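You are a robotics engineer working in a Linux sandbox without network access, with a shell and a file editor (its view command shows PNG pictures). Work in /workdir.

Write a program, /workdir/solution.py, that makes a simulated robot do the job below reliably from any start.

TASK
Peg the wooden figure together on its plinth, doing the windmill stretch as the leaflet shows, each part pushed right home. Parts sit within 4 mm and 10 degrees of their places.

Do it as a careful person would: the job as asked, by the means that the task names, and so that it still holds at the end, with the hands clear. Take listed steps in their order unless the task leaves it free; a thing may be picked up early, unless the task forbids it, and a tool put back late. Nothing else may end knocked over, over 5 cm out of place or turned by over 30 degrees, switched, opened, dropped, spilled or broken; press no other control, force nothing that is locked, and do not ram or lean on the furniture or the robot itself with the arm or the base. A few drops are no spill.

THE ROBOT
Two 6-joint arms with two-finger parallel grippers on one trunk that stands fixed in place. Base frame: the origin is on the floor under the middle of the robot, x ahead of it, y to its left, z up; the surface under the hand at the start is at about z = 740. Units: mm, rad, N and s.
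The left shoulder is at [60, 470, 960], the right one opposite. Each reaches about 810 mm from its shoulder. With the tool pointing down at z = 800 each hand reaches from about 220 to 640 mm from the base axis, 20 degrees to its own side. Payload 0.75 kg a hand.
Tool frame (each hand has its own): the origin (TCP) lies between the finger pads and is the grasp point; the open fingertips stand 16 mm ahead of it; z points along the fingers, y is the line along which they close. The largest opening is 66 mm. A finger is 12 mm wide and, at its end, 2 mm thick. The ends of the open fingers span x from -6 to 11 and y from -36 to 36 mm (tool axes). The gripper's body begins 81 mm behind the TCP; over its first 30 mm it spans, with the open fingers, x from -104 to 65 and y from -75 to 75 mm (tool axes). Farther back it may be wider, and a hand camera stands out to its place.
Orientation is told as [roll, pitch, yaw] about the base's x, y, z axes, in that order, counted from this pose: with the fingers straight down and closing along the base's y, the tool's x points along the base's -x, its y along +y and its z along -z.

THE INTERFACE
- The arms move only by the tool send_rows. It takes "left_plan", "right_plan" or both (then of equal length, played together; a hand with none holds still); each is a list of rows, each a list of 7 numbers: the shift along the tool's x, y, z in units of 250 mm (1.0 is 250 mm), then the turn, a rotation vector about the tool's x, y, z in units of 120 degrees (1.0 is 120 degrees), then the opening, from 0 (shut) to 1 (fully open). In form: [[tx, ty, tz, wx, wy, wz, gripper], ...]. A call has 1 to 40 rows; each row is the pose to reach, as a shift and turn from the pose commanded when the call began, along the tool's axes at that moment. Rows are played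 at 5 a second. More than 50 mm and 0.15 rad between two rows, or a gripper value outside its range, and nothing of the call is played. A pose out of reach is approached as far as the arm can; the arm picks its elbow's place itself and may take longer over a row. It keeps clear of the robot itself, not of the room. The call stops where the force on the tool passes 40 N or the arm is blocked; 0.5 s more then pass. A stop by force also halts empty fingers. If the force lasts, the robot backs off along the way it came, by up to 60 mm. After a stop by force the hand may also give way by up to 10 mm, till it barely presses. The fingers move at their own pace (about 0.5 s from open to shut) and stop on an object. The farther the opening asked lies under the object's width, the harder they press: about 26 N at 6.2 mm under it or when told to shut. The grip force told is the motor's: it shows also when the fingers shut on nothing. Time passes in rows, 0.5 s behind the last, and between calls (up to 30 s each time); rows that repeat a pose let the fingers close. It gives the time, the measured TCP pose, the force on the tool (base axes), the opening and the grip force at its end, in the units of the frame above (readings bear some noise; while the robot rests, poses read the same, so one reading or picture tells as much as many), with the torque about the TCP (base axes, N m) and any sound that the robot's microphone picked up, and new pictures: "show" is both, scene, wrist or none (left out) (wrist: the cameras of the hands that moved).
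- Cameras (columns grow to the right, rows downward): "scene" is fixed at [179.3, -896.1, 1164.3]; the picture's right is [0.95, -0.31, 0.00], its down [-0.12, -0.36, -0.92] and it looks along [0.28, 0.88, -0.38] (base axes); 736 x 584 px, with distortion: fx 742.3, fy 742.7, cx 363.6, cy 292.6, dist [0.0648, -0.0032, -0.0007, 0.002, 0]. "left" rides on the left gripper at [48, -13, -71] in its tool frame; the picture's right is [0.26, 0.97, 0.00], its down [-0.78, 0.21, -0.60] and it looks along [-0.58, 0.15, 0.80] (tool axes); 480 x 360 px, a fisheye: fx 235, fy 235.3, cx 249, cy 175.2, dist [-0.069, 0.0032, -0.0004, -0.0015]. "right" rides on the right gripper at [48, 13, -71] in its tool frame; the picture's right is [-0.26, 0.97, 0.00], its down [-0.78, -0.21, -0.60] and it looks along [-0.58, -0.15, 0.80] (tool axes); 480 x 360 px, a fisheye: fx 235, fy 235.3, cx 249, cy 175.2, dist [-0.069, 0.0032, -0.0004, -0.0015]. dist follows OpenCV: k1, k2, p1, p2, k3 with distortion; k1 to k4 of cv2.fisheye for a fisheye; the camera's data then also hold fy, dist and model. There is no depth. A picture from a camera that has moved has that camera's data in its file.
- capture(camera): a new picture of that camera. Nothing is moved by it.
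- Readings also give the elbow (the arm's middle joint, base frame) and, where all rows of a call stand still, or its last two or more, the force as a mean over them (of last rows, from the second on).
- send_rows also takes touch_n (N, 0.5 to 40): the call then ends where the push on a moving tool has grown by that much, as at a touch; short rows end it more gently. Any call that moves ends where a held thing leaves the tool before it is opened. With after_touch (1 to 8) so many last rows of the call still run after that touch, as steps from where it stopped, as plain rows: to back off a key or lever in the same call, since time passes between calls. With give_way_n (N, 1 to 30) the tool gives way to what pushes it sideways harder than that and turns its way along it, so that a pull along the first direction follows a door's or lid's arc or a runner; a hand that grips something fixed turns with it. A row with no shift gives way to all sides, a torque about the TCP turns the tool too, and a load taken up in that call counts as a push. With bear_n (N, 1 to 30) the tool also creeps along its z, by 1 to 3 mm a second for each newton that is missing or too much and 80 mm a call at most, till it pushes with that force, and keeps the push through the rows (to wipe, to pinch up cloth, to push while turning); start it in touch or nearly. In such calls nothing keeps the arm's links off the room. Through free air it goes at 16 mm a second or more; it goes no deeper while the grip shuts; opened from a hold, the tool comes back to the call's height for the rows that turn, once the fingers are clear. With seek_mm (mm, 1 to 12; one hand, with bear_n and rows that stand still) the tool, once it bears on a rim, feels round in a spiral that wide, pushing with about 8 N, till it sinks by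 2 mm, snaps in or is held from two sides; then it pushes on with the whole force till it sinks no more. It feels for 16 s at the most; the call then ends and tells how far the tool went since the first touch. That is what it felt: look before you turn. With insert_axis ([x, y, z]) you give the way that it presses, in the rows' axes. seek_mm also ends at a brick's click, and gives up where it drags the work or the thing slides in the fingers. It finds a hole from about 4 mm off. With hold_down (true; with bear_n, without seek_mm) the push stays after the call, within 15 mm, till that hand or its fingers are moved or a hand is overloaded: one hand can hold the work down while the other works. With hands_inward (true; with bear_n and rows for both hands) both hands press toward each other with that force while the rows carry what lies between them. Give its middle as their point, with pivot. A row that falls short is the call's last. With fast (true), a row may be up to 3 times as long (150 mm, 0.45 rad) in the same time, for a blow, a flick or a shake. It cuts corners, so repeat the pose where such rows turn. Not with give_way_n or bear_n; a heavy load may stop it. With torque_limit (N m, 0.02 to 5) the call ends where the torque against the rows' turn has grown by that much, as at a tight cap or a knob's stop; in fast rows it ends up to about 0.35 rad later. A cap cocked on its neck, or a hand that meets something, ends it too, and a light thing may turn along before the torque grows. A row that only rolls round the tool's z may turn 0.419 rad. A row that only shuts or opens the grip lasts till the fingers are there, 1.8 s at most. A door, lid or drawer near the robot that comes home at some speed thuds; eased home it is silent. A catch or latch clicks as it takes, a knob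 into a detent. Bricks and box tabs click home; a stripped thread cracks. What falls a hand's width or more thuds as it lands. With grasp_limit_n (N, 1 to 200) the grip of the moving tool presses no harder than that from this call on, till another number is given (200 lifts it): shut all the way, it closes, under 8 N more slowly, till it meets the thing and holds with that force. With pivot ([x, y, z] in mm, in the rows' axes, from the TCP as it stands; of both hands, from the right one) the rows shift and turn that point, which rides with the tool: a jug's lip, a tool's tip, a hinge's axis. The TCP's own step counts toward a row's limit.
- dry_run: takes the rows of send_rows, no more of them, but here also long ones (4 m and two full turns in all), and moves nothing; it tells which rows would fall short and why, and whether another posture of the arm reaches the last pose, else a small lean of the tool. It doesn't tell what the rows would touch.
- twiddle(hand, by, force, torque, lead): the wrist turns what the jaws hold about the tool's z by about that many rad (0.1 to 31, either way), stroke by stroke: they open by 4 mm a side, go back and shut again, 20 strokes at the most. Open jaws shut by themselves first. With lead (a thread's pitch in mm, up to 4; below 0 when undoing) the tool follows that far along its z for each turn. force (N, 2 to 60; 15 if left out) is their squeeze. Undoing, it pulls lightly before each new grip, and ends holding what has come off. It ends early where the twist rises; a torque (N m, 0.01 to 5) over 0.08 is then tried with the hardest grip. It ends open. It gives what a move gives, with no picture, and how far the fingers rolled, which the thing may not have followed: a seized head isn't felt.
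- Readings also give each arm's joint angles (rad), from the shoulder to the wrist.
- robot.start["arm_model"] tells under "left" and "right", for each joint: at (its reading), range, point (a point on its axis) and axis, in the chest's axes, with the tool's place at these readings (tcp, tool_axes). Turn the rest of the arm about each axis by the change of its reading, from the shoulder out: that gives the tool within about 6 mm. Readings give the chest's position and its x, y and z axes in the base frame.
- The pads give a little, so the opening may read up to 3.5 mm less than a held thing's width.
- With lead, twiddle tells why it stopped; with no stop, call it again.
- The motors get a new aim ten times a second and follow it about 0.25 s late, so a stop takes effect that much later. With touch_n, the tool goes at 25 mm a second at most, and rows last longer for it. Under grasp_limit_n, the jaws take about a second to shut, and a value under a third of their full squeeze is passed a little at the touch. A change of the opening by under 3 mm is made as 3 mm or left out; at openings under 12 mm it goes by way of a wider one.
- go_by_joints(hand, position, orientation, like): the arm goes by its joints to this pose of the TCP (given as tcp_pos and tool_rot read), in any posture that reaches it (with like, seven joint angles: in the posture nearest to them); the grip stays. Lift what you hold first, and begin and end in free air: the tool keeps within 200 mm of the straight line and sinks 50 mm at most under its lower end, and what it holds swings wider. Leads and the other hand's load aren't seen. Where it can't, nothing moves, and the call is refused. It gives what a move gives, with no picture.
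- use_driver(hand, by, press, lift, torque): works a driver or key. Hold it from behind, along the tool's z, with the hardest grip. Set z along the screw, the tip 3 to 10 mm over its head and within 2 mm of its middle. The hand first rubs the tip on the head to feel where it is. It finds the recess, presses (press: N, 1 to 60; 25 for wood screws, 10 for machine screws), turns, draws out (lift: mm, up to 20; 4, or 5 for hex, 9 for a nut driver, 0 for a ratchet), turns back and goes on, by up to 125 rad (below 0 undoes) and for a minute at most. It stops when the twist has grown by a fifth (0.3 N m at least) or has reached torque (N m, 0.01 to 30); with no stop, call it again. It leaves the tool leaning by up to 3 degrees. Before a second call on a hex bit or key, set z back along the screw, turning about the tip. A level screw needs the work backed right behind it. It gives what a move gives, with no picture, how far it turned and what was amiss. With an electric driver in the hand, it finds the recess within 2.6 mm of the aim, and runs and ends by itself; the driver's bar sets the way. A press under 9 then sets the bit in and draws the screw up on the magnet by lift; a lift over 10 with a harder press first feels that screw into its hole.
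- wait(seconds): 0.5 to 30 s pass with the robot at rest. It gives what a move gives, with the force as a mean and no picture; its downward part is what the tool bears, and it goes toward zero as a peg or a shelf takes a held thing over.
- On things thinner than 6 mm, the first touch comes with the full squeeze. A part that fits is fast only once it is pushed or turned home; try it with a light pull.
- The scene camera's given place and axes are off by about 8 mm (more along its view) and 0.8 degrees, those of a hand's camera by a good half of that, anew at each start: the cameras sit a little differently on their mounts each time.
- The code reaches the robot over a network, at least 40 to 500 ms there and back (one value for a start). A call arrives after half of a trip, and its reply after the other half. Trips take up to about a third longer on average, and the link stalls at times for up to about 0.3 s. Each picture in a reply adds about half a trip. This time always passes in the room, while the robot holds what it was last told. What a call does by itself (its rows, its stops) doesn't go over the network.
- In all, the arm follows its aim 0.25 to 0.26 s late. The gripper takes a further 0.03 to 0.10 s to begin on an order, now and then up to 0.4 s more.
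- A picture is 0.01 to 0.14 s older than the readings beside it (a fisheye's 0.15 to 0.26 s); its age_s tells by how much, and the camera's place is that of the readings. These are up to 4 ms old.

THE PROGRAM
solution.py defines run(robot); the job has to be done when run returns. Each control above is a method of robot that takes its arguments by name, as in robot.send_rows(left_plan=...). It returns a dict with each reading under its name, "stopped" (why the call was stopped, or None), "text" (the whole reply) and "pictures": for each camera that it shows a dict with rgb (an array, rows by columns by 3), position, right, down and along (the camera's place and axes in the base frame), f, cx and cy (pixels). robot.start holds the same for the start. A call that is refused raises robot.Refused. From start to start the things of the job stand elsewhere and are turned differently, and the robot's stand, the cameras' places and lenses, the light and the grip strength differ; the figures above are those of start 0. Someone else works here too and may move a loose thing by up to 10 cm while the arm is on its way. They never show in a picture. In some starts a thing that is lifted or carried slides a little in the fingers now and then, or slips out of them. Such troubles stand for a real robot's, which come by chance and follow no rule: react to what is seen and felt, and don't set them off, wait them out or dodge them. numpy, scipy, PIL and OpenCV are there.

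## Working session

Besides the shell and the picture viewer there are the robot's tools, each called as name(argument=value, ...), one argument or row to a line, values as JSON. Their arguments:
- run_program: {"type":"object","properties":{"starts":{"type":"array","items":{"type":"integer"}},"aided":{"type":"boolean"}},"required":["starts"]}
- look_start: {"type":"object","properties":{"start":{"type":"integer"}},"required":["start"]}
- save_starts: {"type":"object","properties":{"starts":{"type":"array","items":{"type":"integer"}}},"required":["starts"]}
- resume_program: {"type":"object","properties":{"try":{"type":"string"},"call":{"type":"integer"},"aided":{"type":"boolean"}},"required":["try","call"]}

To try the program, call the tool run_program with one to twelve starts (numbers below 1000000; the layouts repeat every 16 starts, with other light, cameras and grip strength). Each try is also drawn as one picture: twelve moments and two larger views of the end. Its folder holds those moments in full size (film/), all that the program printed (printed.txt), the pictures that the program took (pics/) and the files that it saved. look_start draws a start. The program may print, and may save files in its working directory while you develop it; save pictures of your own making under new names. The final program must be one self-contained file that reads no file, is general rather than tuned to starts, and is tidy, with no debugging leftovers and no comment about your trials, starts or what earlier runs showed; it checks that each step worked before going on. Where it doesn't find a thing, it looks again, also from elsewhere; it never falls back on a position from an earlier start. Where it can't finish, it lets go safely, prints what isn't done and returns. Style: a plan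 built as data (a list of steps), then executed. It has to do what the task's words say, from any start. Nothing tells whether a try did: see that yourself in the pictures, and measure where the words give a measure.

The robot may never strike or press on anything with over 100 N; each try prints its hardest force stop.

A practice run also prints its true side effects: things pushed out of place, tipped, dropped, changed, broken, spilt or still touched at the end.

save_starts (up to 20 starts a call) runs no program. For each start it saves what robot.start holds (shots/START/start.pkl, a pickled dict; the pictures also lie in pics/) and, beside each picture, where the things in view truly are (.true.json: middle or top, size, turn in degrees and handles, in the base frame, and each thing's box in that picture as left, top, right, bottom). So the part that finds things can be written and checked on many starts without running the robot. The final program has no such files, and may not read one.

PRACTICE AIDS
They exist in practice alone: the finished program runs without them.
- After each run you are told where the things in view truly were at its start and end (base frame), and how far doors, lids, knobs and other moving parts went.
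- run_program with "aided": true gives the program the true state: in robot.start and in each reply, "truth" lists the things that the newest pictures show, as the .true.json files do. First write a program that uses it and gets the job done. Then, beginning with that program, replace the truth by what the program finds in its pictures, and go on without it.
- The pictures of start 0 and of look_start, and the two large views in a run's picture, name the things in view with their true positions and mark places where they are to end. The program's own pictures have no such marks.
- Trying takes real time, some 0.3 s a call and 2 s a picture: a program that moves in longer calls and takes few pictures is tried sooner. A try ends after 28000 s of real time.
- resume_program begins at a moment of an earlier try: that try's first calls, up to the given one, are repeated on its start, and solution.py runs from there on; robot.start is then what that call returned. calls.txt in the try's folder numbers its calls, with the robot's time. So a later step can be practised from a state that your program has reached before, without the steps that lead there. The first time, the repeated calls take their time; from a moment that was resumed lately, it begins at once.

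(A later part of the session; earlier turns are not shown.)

```bash
cd /workdir && wc -l dev/*.py && cat dev/geom.py dev/cam.py
```

```text
   172 dev/arm.py
   112 dev/belief.py
  2073 dev/built.py
   223 dev/cam.py
    70 dev/exp1.py
   309 dev/find.py
   232 dev/geom.py
   308 dev/handle.py
   122 dev/harness.py
   165 dev/holds.py
   194 dev/job.py
    88 dev/kit.py
    78 dev/lib.py
   129 dev/room.py
    39 dev/tap.py
   141 dev/world.py
  4455 total
import copy

import cv2
import numpy as np
from scipy import ndimage
from scipy.sparse.csgraph import dijkstra
from scipy.spatial.distance import cdist
from scipy.spatial.transform import Rotation


# ---------------------------------------------------------------- frames

def unit(v):
    v = np.asarray(v, float)
    return v / np.maximum(np.linalg.norm(v, axis=-1, keepdims=True), 1e-12)


def turn(vector):
    return cv2.Rodrigues(np.asarray(vector, float))[0]


def turn_of(R):
    return Rotation.from_matrix(R[:3, :3]).as_rotvec()


def spun(angle, i, j):
    """The rotations by these angles that take axis i toward axis j."""
    R = np.zeros(np.shape(angle) + (3, 3))
    R[..., 3 - i - j, 3 - i - j] = 1
    R[..., i, i] = R[..., j, j] = np.cos(angle)
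    R[..., j, i], R[..., i, j] = np.sin(angle), -np.sin(angle)
    return R


def rot_x(angle):
    return spun(angle, 1, 2)


def rot_y(angle):
    return spun(angle, 2, 0)


def rot_z(angle):
    return spun(angle, 0, 1)


def frame(p=(0, 0, 0), R=np.eye(3)):
    T = np.zeros(np.broadcast_shapes(np.shape(p)[:-1], np.shape(R)[:-2]) + (4, 4))
    T[..., :3, :3], T[..., :3, 3], T[..., 3, 3] = R, p, 1
    return T


def inverse(T):
    return np.linalg.inv(T)


def carry(T, points):
    """The points, given in frame T, in outer axes; a stack of frames gives a stack of sets of points."""
    moved = np.asarray(points, float) @ np.swapaxes(T[..., :3, :3], -1, -2)
    return moved + (T[..., None, :3, 3] if moved.ndim > T.ndim - 1 else T[..., :3, 3])


def shifted(T, shift):
    return frame(T[..., :3, 3] + shift, T[..., :3, :3])


def nudged(T, step):
    """T shifted by step[:3] and turned about its own origin by step[3:], in outer axes."""
    return frame(T[..., :3, 3] + step[:3], turn(step[3:]) @ T[..., :3, :3])


def gap(T, S):
    """The step that nudges S into T."""
    return np.r_[T[:3, 3] - S[:3, 3], turn_of(T[:3, :3] @ S[:3, :3].T)]


def lever(arm):
    """Turns the nudge of a frame into the nudge of another that rides on it this far away."""
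    A = np.eye(6)
    A[:3, 3:] = np.cross(np.eye(3), arm).T
    return A


# ---------------------------------------------------------------- shapes

GREEN, WHITE, WOOD, BLACK, BLUE, NAVY, BROWN, HAIR = range(8)


def oval(a, b, power=2.0, at=(0, 0), count=32):
    t = np.arange(count) * 2 * np.pi / count
    c, s = np.cos(t), np.sin(t)
    r = (np.abs(c) ** power + np.abs(s) ** power) ** (-1 / power)
    return np.c_[at[0] + a * r * c, at[1] + b * r * s]


def oblong(a, b, at=(0, 0)):
    return np.array([[a, b], [-a, b], [-a, -b], [a, -b]], float) + at


class Loft:
    """A solid through flat outlines stacked along the z of its own frame."""

    def __init__(self, levels, outlines, colours, place=np.eye(4)):
        self.levels, self.outlines = np.array(levels, float), np.array(outlines, float)
        self.colours = np.broadcast_to(colours, len(levels) - 1)
        self.place = place


def lathe(profile, colours, place=np.eye(4), count=32):
    return Loft([z for z, _ in profile], [oval(r, r, count=count) for _, r in profile], colours, place)


def block(a, b, low, high, colour, at=(0, 0)):
    return Loft([low, high], [oblong(a, b, at)] * 2, colour)


def spread(a, b, spacing, counts=None):
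    """Points along the segments a-b, and the segment that each belongs to."""
    n = np.maximum(1, np.round(np.linalg.norm(b - a, axis=1) / spacing)).astype(int) if counts is None else counts
    index = np.repeat(np.arange(len(a)), n)
    t = (np.arange(len(index)) - np.repeat(np.cumsum(n) - n, n) + 0.5) / n[index]
    return a[index] + (b - a)[index] * t[:, None], index, n


class Shape:
    """A union of lofts, as edge samples (for outlines), skin samples and a distance grid."""

    def __init__(self, lofts, spacing=2.0, cell=1.0, like=None):
        self.lofts, self.spacing, self.cell = lofts, spacing, cell
        a, b, normals, colours = (np.concatenate(x) for x in zip(*map(self._edges, lofts)))
        self.points, index, self.counts = spread(a, b, spacing, like and like.counts)
        self.normals, self.colours, self.tangents = normals[index], colours[index], unit(b - a)[index]
        self.low, self.high = a.min(0), a.max(0)
        self.centre = (self.low + self.high) / 2
        self.radius = np.linalg.norm(a - self.centre, axis=1).max()
        self._grid = None

    @staticmethod
    def _edges(loft):
        m, k = loft.outlines.shape[:2]
        ring = np.dstack([loft.outlines, np.repeat(loft.levels[:, None], k, 1)])
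        after = np.roll(ring, -1, 1)
        side = unit(np.cross(after[1:] - ring[:-1], ring[1:] - after[:-1]))
        cap = np.tile([0, 0, 1.0], (1, k, 1))
        faces = np.concatenate([-cap, side, cap])
        paint = np.repeat(np.r_[loft.colours[0], loft.colours, loft.colours[-1]][:, None], k, 1)
        a = np.concatenate([ring, ring[:-1]]).reshape(-1, 3)
        b = np.concatenate([after, ring[1:]]).reshape(-1, 3)
        normals = np.stack([np.concatenate([faces[:-1], np.roll(side, 1, 1)]),
                            np.concatenate([faces[1:], side])], 2).reshape(-1, 2, 3)
        colours = np.stack([np.concatenate([paint[:-1], paint[1:-1]]),
                            np.concatenate([paint[1:], paint[1:-1]])], 2).reshape(-1, 2)
        return carry(loft.place, a), carry(loft.place, b), normals @ loft.place[:3, :3].T, colours

    def _build_grid(self):
        self.corner = self.low - 12 * self.cell
        size = np.ceil((self.high - self.low) / self.cell).astype(int) + 25
        solid = np.zeros(size, bool)
        cells = np.indices(size, np.float32).reshape(3, -1).T * self.cell + self.corner
        for loft in self.lofts:
            p = carry(inverse(loft.place), cells)
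            flat = loft.outlines.reshape(-1, 2)
            near = np.flatnonzero((p[:, 2] >= loft.levels[0]) & (p[:, 2] <= loft.levels[-1])
                                  & (p[:, :2] >= flat.min(0)).all(1) & (p[:, :2] <= flat.max(0)).all(1))
            p, inside = p[near], np.ones(len(near), bool)
            corners = loft.outlines.transpose(1, 2, 0)
            x0, y0 = (np.interp(p[:, 2], loft.levels, c) for c in corners[-1])
            for corner in corners:
                x1, y1 = (np.interp(p[:, 2], loft.levels, c) for c in corner)
                inside &= (x1 - x0) * (p[:, 1] - y0) >= (y1 - y0) * (p[:, 0] - x0)
                x0, y0 = x1, y1
            solid.flat[near[inside]] = True
        out, within = ndimage.distance_transform_edt(~solid), ndimage.distance_transform_edt(solid)
        self._grid = (np.where(solid, 0.5 - within, out - 0.5) * self.cell).astype(np.float32)

    def distance(self, points):
        """Signed distance of points (own frame) from the surface; rough when far outside."""
        if self._grid is None:
            self._build_grid()
        at = (points - self.corner) / self.cell
        held = np.clip(at, 0, np.array(self._grid.shape) - 1)
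        i = np.rint(held).astype(int)
        return self._grid[i[..., 0], i[..., 1], i[..., 2]] + np.linalg.norm(at - held, axis=-1) * self.cell * 0.7

    def specks(self, count):
        """About this many points spread over the visible surface, with their normals and colours."""
        normals = unit(self.normals.sum(1))
        bare = np.flatnonzero((self.distance(self.points + 2.5 * normals) > 0.5) & (self.colours[:, 0] == self.colours[:, 1]))
        chosen, far = [], np.full(len(bare), np.inf)
        for _ in range(count):
            chosen.append(bare[np.argmax(far)])
            far = np.minimum(far, np.linalg.norm(self.points[bare] - self.points[chosen[-1]], axis=1))
        return self.points[chosen], normals[chosen], self.colours[chosen, 0]

    def hides(self, points, eye, depth=0.4):
        """Which points (own frame) this shape hides from the eye."""
        ray = eye - points
        length = np.linalg.norm(ray, axis=1)
        ray = ray / length[:, None]
        with np.errstate(divide='ignore', invalid='ignore'):
            t0, t1 = (self.low - points) / ray, (self.high - points) / ray
        enter = np.maximum(np.nanmax(np.minimum(t0, t1), 1), 1.5 * self.cell)
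        leave = np.minimum(np.nanmin(np.maximum(t0, t1), 1), length)
        hidden = np.zeros(len(points), bool)
        live = np.flatnonzero(enter < leave)
        t = enter[live]
        while len(live):
            d = self.distance(points[live] + ray[live] * t[:, None])
            hit = d < -depth * self.cell
            hidden[live[hit]] = True
            t = t + np.maximum(d, 1.5 * self.cell)
            go_on = ~hit & (t < leave[live])
            live, t = live[go_on], t[go_on]
        return hidden

    def outline(self, eye):
        """Edge samples that show as an outline or a change of colour from the eye (own frame).

        Gives their indices, the way across each edge, and the colours behind and beyond it (-1: anything).
        """
        ray = unit(eye - self.points)
        facing = np.einsum('nij,nj->ni', self.normals, ray)
        rim = facing[:, 0] * facing[:, 1] < 0
        seam = (facing > 0.12).all(1) & (self.colours[:, 0] != self.colours[:, 1])
        i = np.flatnonzero(rim | seam)
        facing, normals, rim = facing[i], self.normals[i], rim[i]
        across = unit(np.cross(self.tangents[i], ray[i]))
        outward = np.einsum('nij,ni->nj', normals, np.abs(facing[:, ::-1]))
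        onward = np.cross(normals[:, 1], self.tangents[i])
        across *= np.sign(np.einsum('ni,ni->n', across, np.where(rim[:, None], outward, onward)))[:, None]
        behind = np.where(rim & (facing[:, 1] > 0), self.colours[i, 1], self.colours[i, 0])
        return i, across, behind, np.where(rim, -1, self.colours[i, 1])
from geom import *

# ---------------------------------------------------------------- pictures

# Log brightness, red against blue and greenness of each material, counted from the kit board's green.
TINT_AXES = np.array([[1 / 3, 1 / 3, 1 / 3], [1, 0, -1], [-0.5, 1, -0.5]], np.float32)
TINTS = {
    GREEN: ((-0.05, 0.00, 0.000), (0.30, 0.06, 0.030)),
    WHITE: ((0.45, 0.08, -0.110), (0.25, 0.06, 0.028)),
    WOOD: ((0.05, 0.60, -0.030), (0.35, 0.17, 0.035)),
    BLACK: ((-0.90, 0.03, -0.110), (0.38, 0.07, 0.028)),
    BLUE: ((-0.05, -0.72, -0.080), (0.35, 0.19, 0.035)),
    NAVY: ((-0.60, -0.44, -0.200), (0.38, 0.15, 0.035)),
    BROWN: ((-0.50, 0.52, -0.110), (0.35, 0.15, 0.040)),
    HAIR: ((-0.68, 0.30, -0.150), (0.33, 0.09, 0.030)),
}
# What each material may pass for in shadow or in bright light.
AKIN = np.eye(len(TINTS), dtype=np.float32)
for pair, share in {(WOOD, BROWN): 0.9, (WOOD, HAIR): 0.4, (BROWN, WOOD): 0.8, (BROWN, HAIR): 0.8, (HAIR, BROWN): 0.7,
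                    (HAIR, BLACK): 0.4, (BLACK, HAIR): 0.5, (NAVY, BLUE): 0.8, (NAVY, BLACK): 0.2, (BLUE, NAVY): 0.8}.items():
    AKIN[pair] = share


def sample(image, pixels):
    pixels = pixels.astype(np.float32)
    return cv2.remap(image, pixels[..., 0], pixels[..., 1], cv2.INTER_LINEAR, borderMode=cv2.BORDER_REPLICATE)


def told_pose(picture):
    u, _, vt = np.linalg.svd(np.column_stack([picture[k] for k in ('right', 'down', 'along')]))
    return frame(picture['position'], u @ vt)


class View:
    """A picture with its lens and the camera's frame (x right, y down, z along)."""

    STEP = [0.2, 0.4, 0.4, 0, -0.4, -0.4, -0.2]

    def __init__(self, picture, camera, green=None):
        self.camera, self.pose = camera, camera.pose
        self.rgb = np.asarray(picture['rgb'])
        self.fisheye = picture.get('model') == 'fisheye'
        self.focal = np.array([picture['f'], picture.get('fy', picture['f'])], float)
        self.middle = np.array([picture['cx'], picture['cy']], float)
        self.dist = np.r_[picture.get('dist', []), np.zeros(5)]
        height, width = self.rgb.shape[:2]
        self.clear = np.zeros((height, width), np.uint8)
        self.clear[3:-3, 3:-3] = 1
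        if self.fisheye:
            y, x = np.ogrid[:height, :width]
            self.clear[np.hypot(x - self.middle[0], y - self.middle[1]) > 0.96 * self.focal[0]] = 0
        self.smooth = cv2.GaussianBlur(self.rgb.astype(np.float32), (0, 0), 0.7)
        self._classify(green)

    def _classify(self, green):
        tint = np.log(self.smooth + 10) @ TINT_AXES.T
        self.green = green
        if green is None:
            pool, self.green = tint[::2, ::2][self.clear[::2, ::2] > 0], np.array([4.5, 0.08, 0.125])
            for width in (0.3, 0.15, 0.1):
                near = (np.abs(pool - self.green) < (0.8, width, 0.05)).all(1)
                if near.sum() > 400:
                    self.green = np.median(pool[near], 0)
        tint -= self.green.astype(np.float32)
        odds = np.empty((len(TINTS), *tint.shape[:2]), np.float32)
        for colour, (mean, deviation) in TINTS.items():
            far = np.square((tint - np.float32(mean)) / np.float32(deviation)).sum(-1)
            odds[colour] = (1 + far / 6) ** -4.5 * (3e-4 / np.prod(deviation)) ** 0.5
        self.chance = odds / (odds.sum(0) + 3e-4)
        self.akin = np.tensordot(AKIN, self.chance, 1)

    def lens(self, p):
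        x, y, z = p[..., 0], p[..., 1], p[..., 2]
        k = self.dist
        if self.fisheye:
            r = np.maximum(np.hypot(x, y), 1e-9)
            t = np.minimum(np.arctan2(r, z), 1.6)
            s = t * t
            scale = t * (1 + s * (k[0] + s * (k[1] + s * (k[2] + s * k[3])))) / r
            u, v = x * scale, y * scale
        else:
            z = np.maximum(z, 1e-3)
            x, y = np.clip(x / z, -1.5, 1.5), np.clip(y / z, -1.5, 1.5)
            s = x * x + y * y
            scale = 1 + s * (k[0] + s * (k[1] + s * k[4]))
            u = x * scale + 2 * k[2] * x * y + k[3] * (s + 2 * x * x)
            v = y * scale + k[2] * (s + 2 * y * y) + 2 * k[3] * x * y
        return np.stack([u, v], -1) * self.focal + self.middle

    def project(self, points):
        return self.lens((points - self.pose[:3, 3]) @ self.pose[:3, :3])

    def rays(self, pixels):
        K = np.array([[self.focal[0], 0, self.middle[0]], [0, self.focal[1], self.middle[1]], [0, 0, 1]])
        pixels = np.asarray(pixels, float).reshape(-1, 1, 2)
        if self.fisheye:
            flat = cv2.fisheye.undistortPoints(pixels, K, self.dist[:4])
        else:
            flat = cv2.undistortPoints(pixels, K, self.dist[:5])
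        return unit(np.c_[flat[:, 0], np.ones(len(flat))]) @ self.pose[:3, :3].T

    def cells(self, pixels):
        """Row and column of the pixels; those outside the picture fall on its masked border."""
        height, width = self.clear.shape
        return (np.clip(np.rint(pixels[..., 1]), 0, height - 1).astype(int),
                np.clip(np.rint(pixels[..., 0]), 0, width - 1).astype(int))

    def shows(self, pixels):
        return self.clear[self.cells(pixels)] > 0

    def covers(self, thing):
        """Whether the thing may lie within the picture's cone."""
        way = thing.middle - self.pose[:3, 3]
        far = np.linalg.norm(way)
        if far < thing.shape.radius:
            return True
        return np.arccos(way @ self.pose[:3, 2] / far) - np.arcsin(thing.shape.radius / far) < 1.0

    def mask(self, points, margin):
        """Takes the hull of these points' images out of the picture."""
        hull = cv2.convexHull(np.rint(self.project(points)).astype(np.int32))
        cv2.fillConvexPoly(self.clear, hull, 0)
        cv2.polylines(self.clear, [hull], True, 0, 2 * margin + 1)

    def mask_balls(self, balls):
        for centre, radius in zip((balls[:, :3] - self.pose[:3, 3]) @ self.pose[:3, :3], balls[:, 3]):
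            far = np.linalg.norm(centre)
            if centre[2] > 0.3 * far > 0.3 * radius:
                size = 1.15 * self.focal[0] * np.arcsin(radius / far) + 2
                cv2.circle(self.clear, tuple(np.rint(self.lens(centre)).astype(int).tolist()), int(size), 0, -1)

    def slope(self, points, normals):
        """How far the points' images move along their normals for each millimetre that they move."""
        moved = self.project(points[:, None] + np.r_[np.zeros((1, 3)), np.eye(3) * 0.01])
        return np.einsum('nij,nj->ni', moved[:, 1:] - moved[:, :1], normals) * 100

    def find_edges(self, pixels, normals, behind, beyond, reach):
        """Looks along each normal for the change from one colour to the other; gives offsets and their worth."""
        steps = np.arange(-reach - 4, reach + 5)
        line = pixels[:, None] + normals[:, None] * steps[:, None]
        rows, columns = self.cells(line)
        clear = self.clear[rows, columns].astype(np.float32)
        change = 0
        for chance in (self.chance, self.akin):
            own = chance[behind[:, None], rows, columns]
            own = np.where((beyond >= 0)[:, None], (own - chance[beyond[:, None], rows, columns]) * 0.65, own)
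            change = np.maximum(change, ndimage.correlate1d(own, self.STEP, axis=1))
        ground = self.chance[GREEN, rows, columns] * ((beyond < 0) & (behind != GREEN))[:, None]
        change = np.maximum(change, ndimage.correlate1d(-ground, self.STEP, axis=1))
        change *= ndimage.minimum_filter1d(clear, 7, axis=1)
        best = 4 + np.argmax((change * np.exp(-0.7 * (steps / (reach + 1)) ** 2))[:, 4:-4], 1)
        worth = change[np.arange(len(best)), best]
        offset = steps[best].astype(float)
        fine = np.arange(-3, 3.1, 0.5)
        for _ in range(3):
            strip = sample(self.smooth, pixels[:, None] + normals[:, None] * (offset[:, None] + fine)[..., None])
            step = strip[:, 10] - strip[:, 2]
            rise = np.maximum(np.einsum('nkc,nc->nk', strip[:, 2:] - strip[:, :-2], step), 0) ** 2
            rise *= np.exp(-0.5 * (fine[1:-1] / 1.8) ** 2)
            offset += np.clip(1.3 * (rise @ fine[1:-1]) / (rise.sum(1) + 1e-6), -1, 1)
        worth = np.clip((worth - 0.15) * 2, 0, 1) * np.clip((np.linalg.norm(step, axis=1) - 5) / 20, 0, 1)
        return offset, worth * (np.abs(offset - steps[best]) < 2.2)


def unhidden(view, points, blockers):
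    """Which of the points the view has in plain sight."""
    eye = view.pose[:3, 3]
    seen = np.flatnonzero(view.shows(view.project(points)))
    for blocker in blockers:
        ray, middle = points[seen] - eye, blocker.middle - eye
        along = np.clip(ray @ middle / np.square(ray).sum(1), 0, 1)
        near = np.flatnonzero(np.square(ray * along[:, None] - middle).sum(1) < blocker.shape.radius ** 2)
        if len(near):
            seen = np.delete(seen, near[blocker.hides(points[seen[near]], eye)])
    return seen


class Trace:
    """Where a picture shows the edges of a thing, searched as far from their place as the covariance allows."""

    FLAWS = np.diag(np.square([0.15, 0.15, 0.15, 0.002, 0.002, 0.002]))

    def __init__(self, view, thing, blockers, covariance, reach):
        self.view, self.thing = view, thing
        eye, pose = view.pose[:3, 3], thing.pose
        index, across, behind, beyond = thing.shape.outline(carry(inverse(pose), eye))
        points, across = carry(pose, thing.shape.points[index]), across @ pose[:3, :3].T
        pixels = view.project(points)
        keep = unhidden(view, points, blockers)
        past = points[keep] + unit(points[keep] + 1.5 * across[keep] - eye) * 2 * thing.shape.radius + 1.5 * across[keep]
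        keep = keep[(behind[keep] != thing.shape.lofts[0].colours[0]) | (beyond[keep] >= 0) | ~thing.hides(past, eye)]
        keep = keep[np.unique(np.floor(pixels[keep] / 3) @ (1, 4096) + 0.1 * behind[keep], return_index=True)[1]]
        points, across, pixels = points[keep], across[keep], pixels[keep]
        along = view.project(points + 0.1 * np.cross(across, unit(eye - points))) - pixels
        normals = unit(along[:, ::-1] * (1, -1))
        self.normals = normals * np.sign(((view.project(points + 0.1 * across) - pixels) * normals).sum(1))[:, None]
        slope = view.slope(points, self.normals)
        self.leeway = np.hypot(1.2, 0.4 * np.linalg.norm(slope, axis=1))
        self.slopes = np.c_[slope, np.cross(points - pose[:3, 3], slope)]
        self.points, self.found, self.worth, self.reach = thing.shape.points[index[keep]], pixels, np.zeros(0), 0
        if len(keep):
            scatter = np.sqrt(np.abs(((self.slopes @ covariance) * self.slopes).sum(1)))
            self.reach = int(np.clip(2.5 * np.percentile(scatter, 80), 3, reach))
            offset, self.worth = view.find_edges(pixels, self.normals, behind[keep], beyond[keep], self.reach)
            self.found = pixels + self.normals * offset[:, None]

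    def misses(self):
        return ((self.view.project(carry(self.thing.pose, self.points)) - self.found) * self.normals).sum(1)

    def matches(self):
        """How many of the edge points were found where they should be."""
        return int(((np.abs(self.misses()) < self.leeway) & (self.worth > 0.2)).sum())

    def evidence(self, sharpness):
        """Weight matrix and gradient of the misses against a nudge of the thing, allowing for blur and model flaws."""
        miss = self.misses()
        weight = self.worth / (1 + (miss / np.maximum(0.7 * self.leeway, sharpness * self.reach)) ** 2) ** 2 / (1 + self.reach ** 2 / 4)
        weighted = self.slopes * weight[:, None]
        swell, softness = weighted.sum(0), weight.sum() + 0.4 ** -2
        information = weighted.T @ self.slopes - np.outer(swell, swell) / softness
        gradient = weighted.T @ miss - swell * (weight @ miss) / softness
        damping = np.linalg.inv(np.eye(6) + information @ self.FLAWS)
        return damping @ information, damping @ gradient
```

```bash
cd /workdir && cat dev/kit.py dev/belief.py
```

```text
from cam import *

# ---------------------------------------------------------------- the kit and the hands, as shapes

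# A part's frame lies in the mouth of its hole (between the two of the hip block), with z up the hole.
PEG_LENGTH, NECK_LENGTH = 11, 19
NECK = frame([-26.8, 0, 56.3], rot_y(np.radians(-80)))
BOARD_THICKNESS = 9
BOARD_MIDDLE, BOARD_HALF = np.array([25, 0]), np.array([170, 300])
STUBS = [(15, 260), (15, -250), (5, -150), (-75, 150), (-75, -250), (-85, 245), (-90, -150),
         (140, 265), (150, -255), (50, 175), (140, -112), (140, -178)]
ALONG_X = frame(R=np.array([[0, 0, 1], [1, 0, 0], [0, 1, 0.0]]))


def peg(z, at=(0, 0)):
    return lathe([(z, 3.9), (z + 10.1, 3.9), (z + 10.9, 3.1)], WOOD, frame([*at, 0]), 16)


def limb(levels, radii, colours):
    return lathe(list(zip(levels, radii)), colours)


def board_lofts():
    slab = Loft([-BOARD_THICKNESS, -0.8, 0], [oblong(*BOARD_HALF, BOARD_MIDDLE)] * 3, [BROWN, GREEN])
    post = lathe([(0, 8.7), (60.5, 8.7)], WOOD, frame([150, 175, 0]), 16)
    stubs = [(*at, 0) for at in STUBS] + [(150, 175, 60.5)]
    return [slab, post] + [lathe([(0, 3.3), (6.4, 3.3)], WOOD, frame(at), 12) for at in stubs]


def plinth_lofts():
    squares = [block(3.9, 3.9, 18, 29, WOOD, (55, y)) for y in (33, -33)]
    return [block(95, 75, 0, 15.3, BROWN), block(85, 65, 15.3, 18.1, BLACK), peg(18, (-45, 0))] + squares


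def shoe_lofts():
    sole, ankle = oval(31.1, 15, 2.7, (-14, 0)), oval(12.2, 11.5, 2.7, (0.5, 0))
    return [Loft([0, 4.2, 12.6, 24], [sole, sole, sole, ankle], [WHITE, BLUE, BLUE]), peg(24)]


def hip_lofts():
    halves = [(21.9, 53.9), (22.1, 54.9), (22.6, 55.5), (22.9, 54.6), (21.4, 50.7), (20.1, 44.3)]
    return [Loft([0, 4, 12, 22, 30, 34.3], [oval(a, b, 3.2, count=48) for a, b in halves], BLACK), peg(34)]


def trunk_lofts():
    def body(sections, power):
        outlines = [oval(half, (top - low) / 2, power, (0, (top + low) / 2), 48) for _, half, low, top in sections]
        return Loft([section[0] for section in sections], outlines, NAVY, ALONG_X)

    chest = body([(-22.8, 11.8, 44.2, 71.6), (-15.8, 23.3, 20.5, 93.5), (-13.8, 24.9, 18.8, 94), (10, 26.7, 18.6, 97.7),
                  (30.2, 28.7, 24.6, 95.6), (51.1, 32.2, 30.9, 93.5), (73.5, 41, 40.1, 94.5)], 3.2)
    seat = body([(73.5, 40.8, 60.4, 92.5), (85, 41.1, 60.8, 90.7), (99, 41.3, 60.8, 87.9), (110.4, 38.2, 60.8, 84.4),
                 (117.5, 36, 60.8, 80.9), (124.7, 26, 60.8, 69)], 4.6)
    return [chest, seat, limb([0, 20, 87, 106.3], [15.4, 17.4, 18.3, 16], NAVY), peg(106),
            lathe([(-8, 9), (-0.6, 9)], WOOD, NECK, 16), lathe([(-0.6, 3.9), (18.2, 3.9), (19, 3.1)], WOOD, NECK, 16)]


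def finger_lofts(side):
    sections = [(-70, -18.8, 17.3, 9.5, 24.8), (-52, -23.3, 22.8, 6.8, 27.6), (-48, -25.3, 26.5, 6.5, 27.3),
                (-43, -25.1, 26.3, 6.6, 26.1), (-38, -22.6, 24.8, 5.9, 24.7), (-33, -20.6, 20.9, 5.3, 23),
                (-25, -17.2, 16.6, 4.3, 21.2), (-10, -12.2, 13.5, 2.9, 14.8), (3, -7.2, 11, 1.5, 8.7),
                (16, -1.6, 8.8, -0.4, 2.1)]
    outlines = [oblong((x1 - x0) / 2, (y1 - y0) / 2, ((x0 + x1) / 2, side * (y0 + y1) / 2))
                for _, x0, x1, y0, y1 in sections]
    return [Loft([section[0] for section in sections], outlines, BLACK)]


SHAPES = {
    'board': Shape(board_lofts(), 4, 3),
    'plinth': Shape(plinth_lofts(), 2, 1.5),
    'shoe': Shape(shoe_lofts()),
    'shin': Shape([limb([0, 12, 28, 44, 56, 66.2], [10.3, 10.4, 13, 15.6, 14.5, 13.4], WOOD), peg(66)]),
    'thigh': Shape([limb([0, 12, 26, 42, 58, 70.2], [13.9, 15.2, 17, 19.1, 20.3, 20.2], BLACK), peg(70)]),
    'hip block': Shape(hip_lofts()),
    'pegged arm': Shape([limb([0, 4, 12, 20, 28, 34, 46, 58, 68, 78, 88, 100, 114, 126, 134.3],
                              [13.1, 14.2, 14, 12.2, 8.7, 8, 9.3, 11, 11.1, 9.7, 10.2, 11.7, 12.8, 12.4, 12.3],
                              WOOD), peg(134)]),
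    'trunk': Shape(trunk_lofts(), 2, 1.5),
    'wristband arm': Shape([limb([0, 10, 24, 38, 50, 62, 76, 86.6, 92.6, 95, 101, 107, 114, 121, 126, 128],
                                 [11.9, 12.4, 12.6, 11.1, 9.6, 11, 10, 8.8, 8, 7.6, 9.5, 11.8, 11.3, 9.7, 6.5, 3.6],
                                 [WOOD] * 7 + [BLACK] + [WOOD] * 7)]),
    'head': Shape([limb([0, 4, 10, 16, 24, 28, 34, 40, 45, 52, 57, 60, 62],
                        [7.7, 13.7, 18.1, 20.5, 21.3, 20.8, 19.5, 16.7, 12.1, 10.2, 9.9, 7.8, 4.1],
                        [WOOD] * 4 + [HAIR] * 8)]),
    'finger +': Shape(finger_lofts(1)),
    'finger -': Shape(finger_lofts(-1)),
}
ROUND = {'shin', 'thigh', 'pegged arm', 'wristband arm', 'head'}
from kit import *

# ---------------------------------------------------------------- what is known, and how well


def doubt(mm, rad):
    return np.r_[np.broadcast_to(mm, 3), np.broadcast_to(rad, 3)].astype(float)


class Belief:
    """One joint Gaussian over the errors of the arms, the cameras and the things."""

    def __init__(self):
        self.covariance, self.members, self.before = np.zeros((0, 0)), [], None

    def enrol(self, member, deviations):
        start = len(self.covariance)
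        self.covariance = np.pad(self.covariance, (0, len(deviations)))
        self.members.append(member)
        slots = slice(start, len(self.covariance))
        self.fade(slots, 0, deviations)
        return slots

    def fade(self, slots, share, deviations):
        """Keeps a share of what is known of these errors, and adds new ones."""
        self.covariance[slots] *= share
        self.covariance[:, slots] *= share
        self.covariance[slots, slots] += np.diag(np.square(deviations) + 1e-10)

    def link(self, view, thing):
        """How the errors nudge a thing against the camera of a view."""
        return thing.jacobian() - lever(thing.pose[:3, 3] - view.pose[:3, 3]) @ view.camera.jacobian()

    def absorb(self, views, things, blockers, reach=24):
        """Fits everything to the edges that the views show of the things; gives the last traces."""
        prior, moved = np.linalg.inv(self.covariance), np.zeros(len(self.covariance))
        self.before = self.covariance, moved
        for view in views:
            view.pose = view.camera.pose
        pairs = [(view, thing, self.link(view, thing)) for view in views for thing in things if view.covers(thing)]
        traces, information = [], prior
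        for round_number in range(8):
            traces = [Trace(view, thing, blockers, link @ self.covariance @ link.T, reach) for view, thing, link in pairs]
            for sharpness in (0.8, 0.5, 0.35, 0.25):
                information, gradient = prior.copy(), prior @ moved
                for trace, (_, _, link) in zip(traces, pairs):
                    weight, pull = trace.evidence(sharpness)
                    information += link.T @ weight @ link
                    gradient += link.T @ pull
                step = -np.linalg.solve(information, gradient)
                moved += step
                for member in self.members:
                    member.correct(step[member.slots])
                for view in views:
                    view.pose = view.camera.pose
            widest = max([trace.reach for trace in traces], default=0)
            if widest <= 3 and round_number:
                break
            reach = max(3, int(widest * 0.62))
        covariance = np.linalg.inv(information)
        self.covariance = (covariance + covariance.T) / 2
        return traces

    def retract(self):
        """Takes back what was absorbed last."""
        self.covariance, moved = self.before
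        for member in self.members:
            member.correct(-moved[member.slots])


class Thing:
    """A frame, with or without a shape, at an uncertain place on its carrier (the room if None)."""

    def __init__(self, belief, kind, place, deviations=None, carrier=None):
        self.belief, self.kind, self.shape = belief, kind, SHAPES.get(kind)
        self.place, self.carrier = place, carrier
        self.slots = None if deviations is None else belief.enrol(self, deviations)

    @property
    def pose(self):
        return self.place if self.carrier is None else self.carrier.pose @ self.place

    def put(self, carrier, pose, deviations):
        """Forgets what was known: the thing is about at this pose, and rides on this carrier from now on."""
        self.carrier, self.place = carrier, inverse(carrier.pose) @ pose
        self.belief.fade(self.slots, 0, deviations)

    def loosen(self, deviations):
        self.belief.fade(self.slots, 1, deviations)

    def correct(self, step):
        self.place = nudged(self.place, step)

    def jacobian(self):
        outer, J = np.eye(4), np.zeros((6, len(self.belief.covariance)))
        if self.carrier is not None:
            outer = self.carrier.pose
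            J = lever(outer[:3, :3] @ self.place[:3, 3]) @ self.carrier.jacobian()
        if self.slots is not None:
            J[:, self.slots] = np.kron(np.eye(2), outer[:3, :3])
        return J

    def hides(self, points, eye):
        back = inverse(self.pose)
        return self.shape.hides(carry(back, points), carry(back, eye))

    def distance(self, points):
        return self.shape.distance(carry(inverse(self.pose), points))

    @property
    def middle(self):
        return carry(self.pose, self.shape.centre)
```

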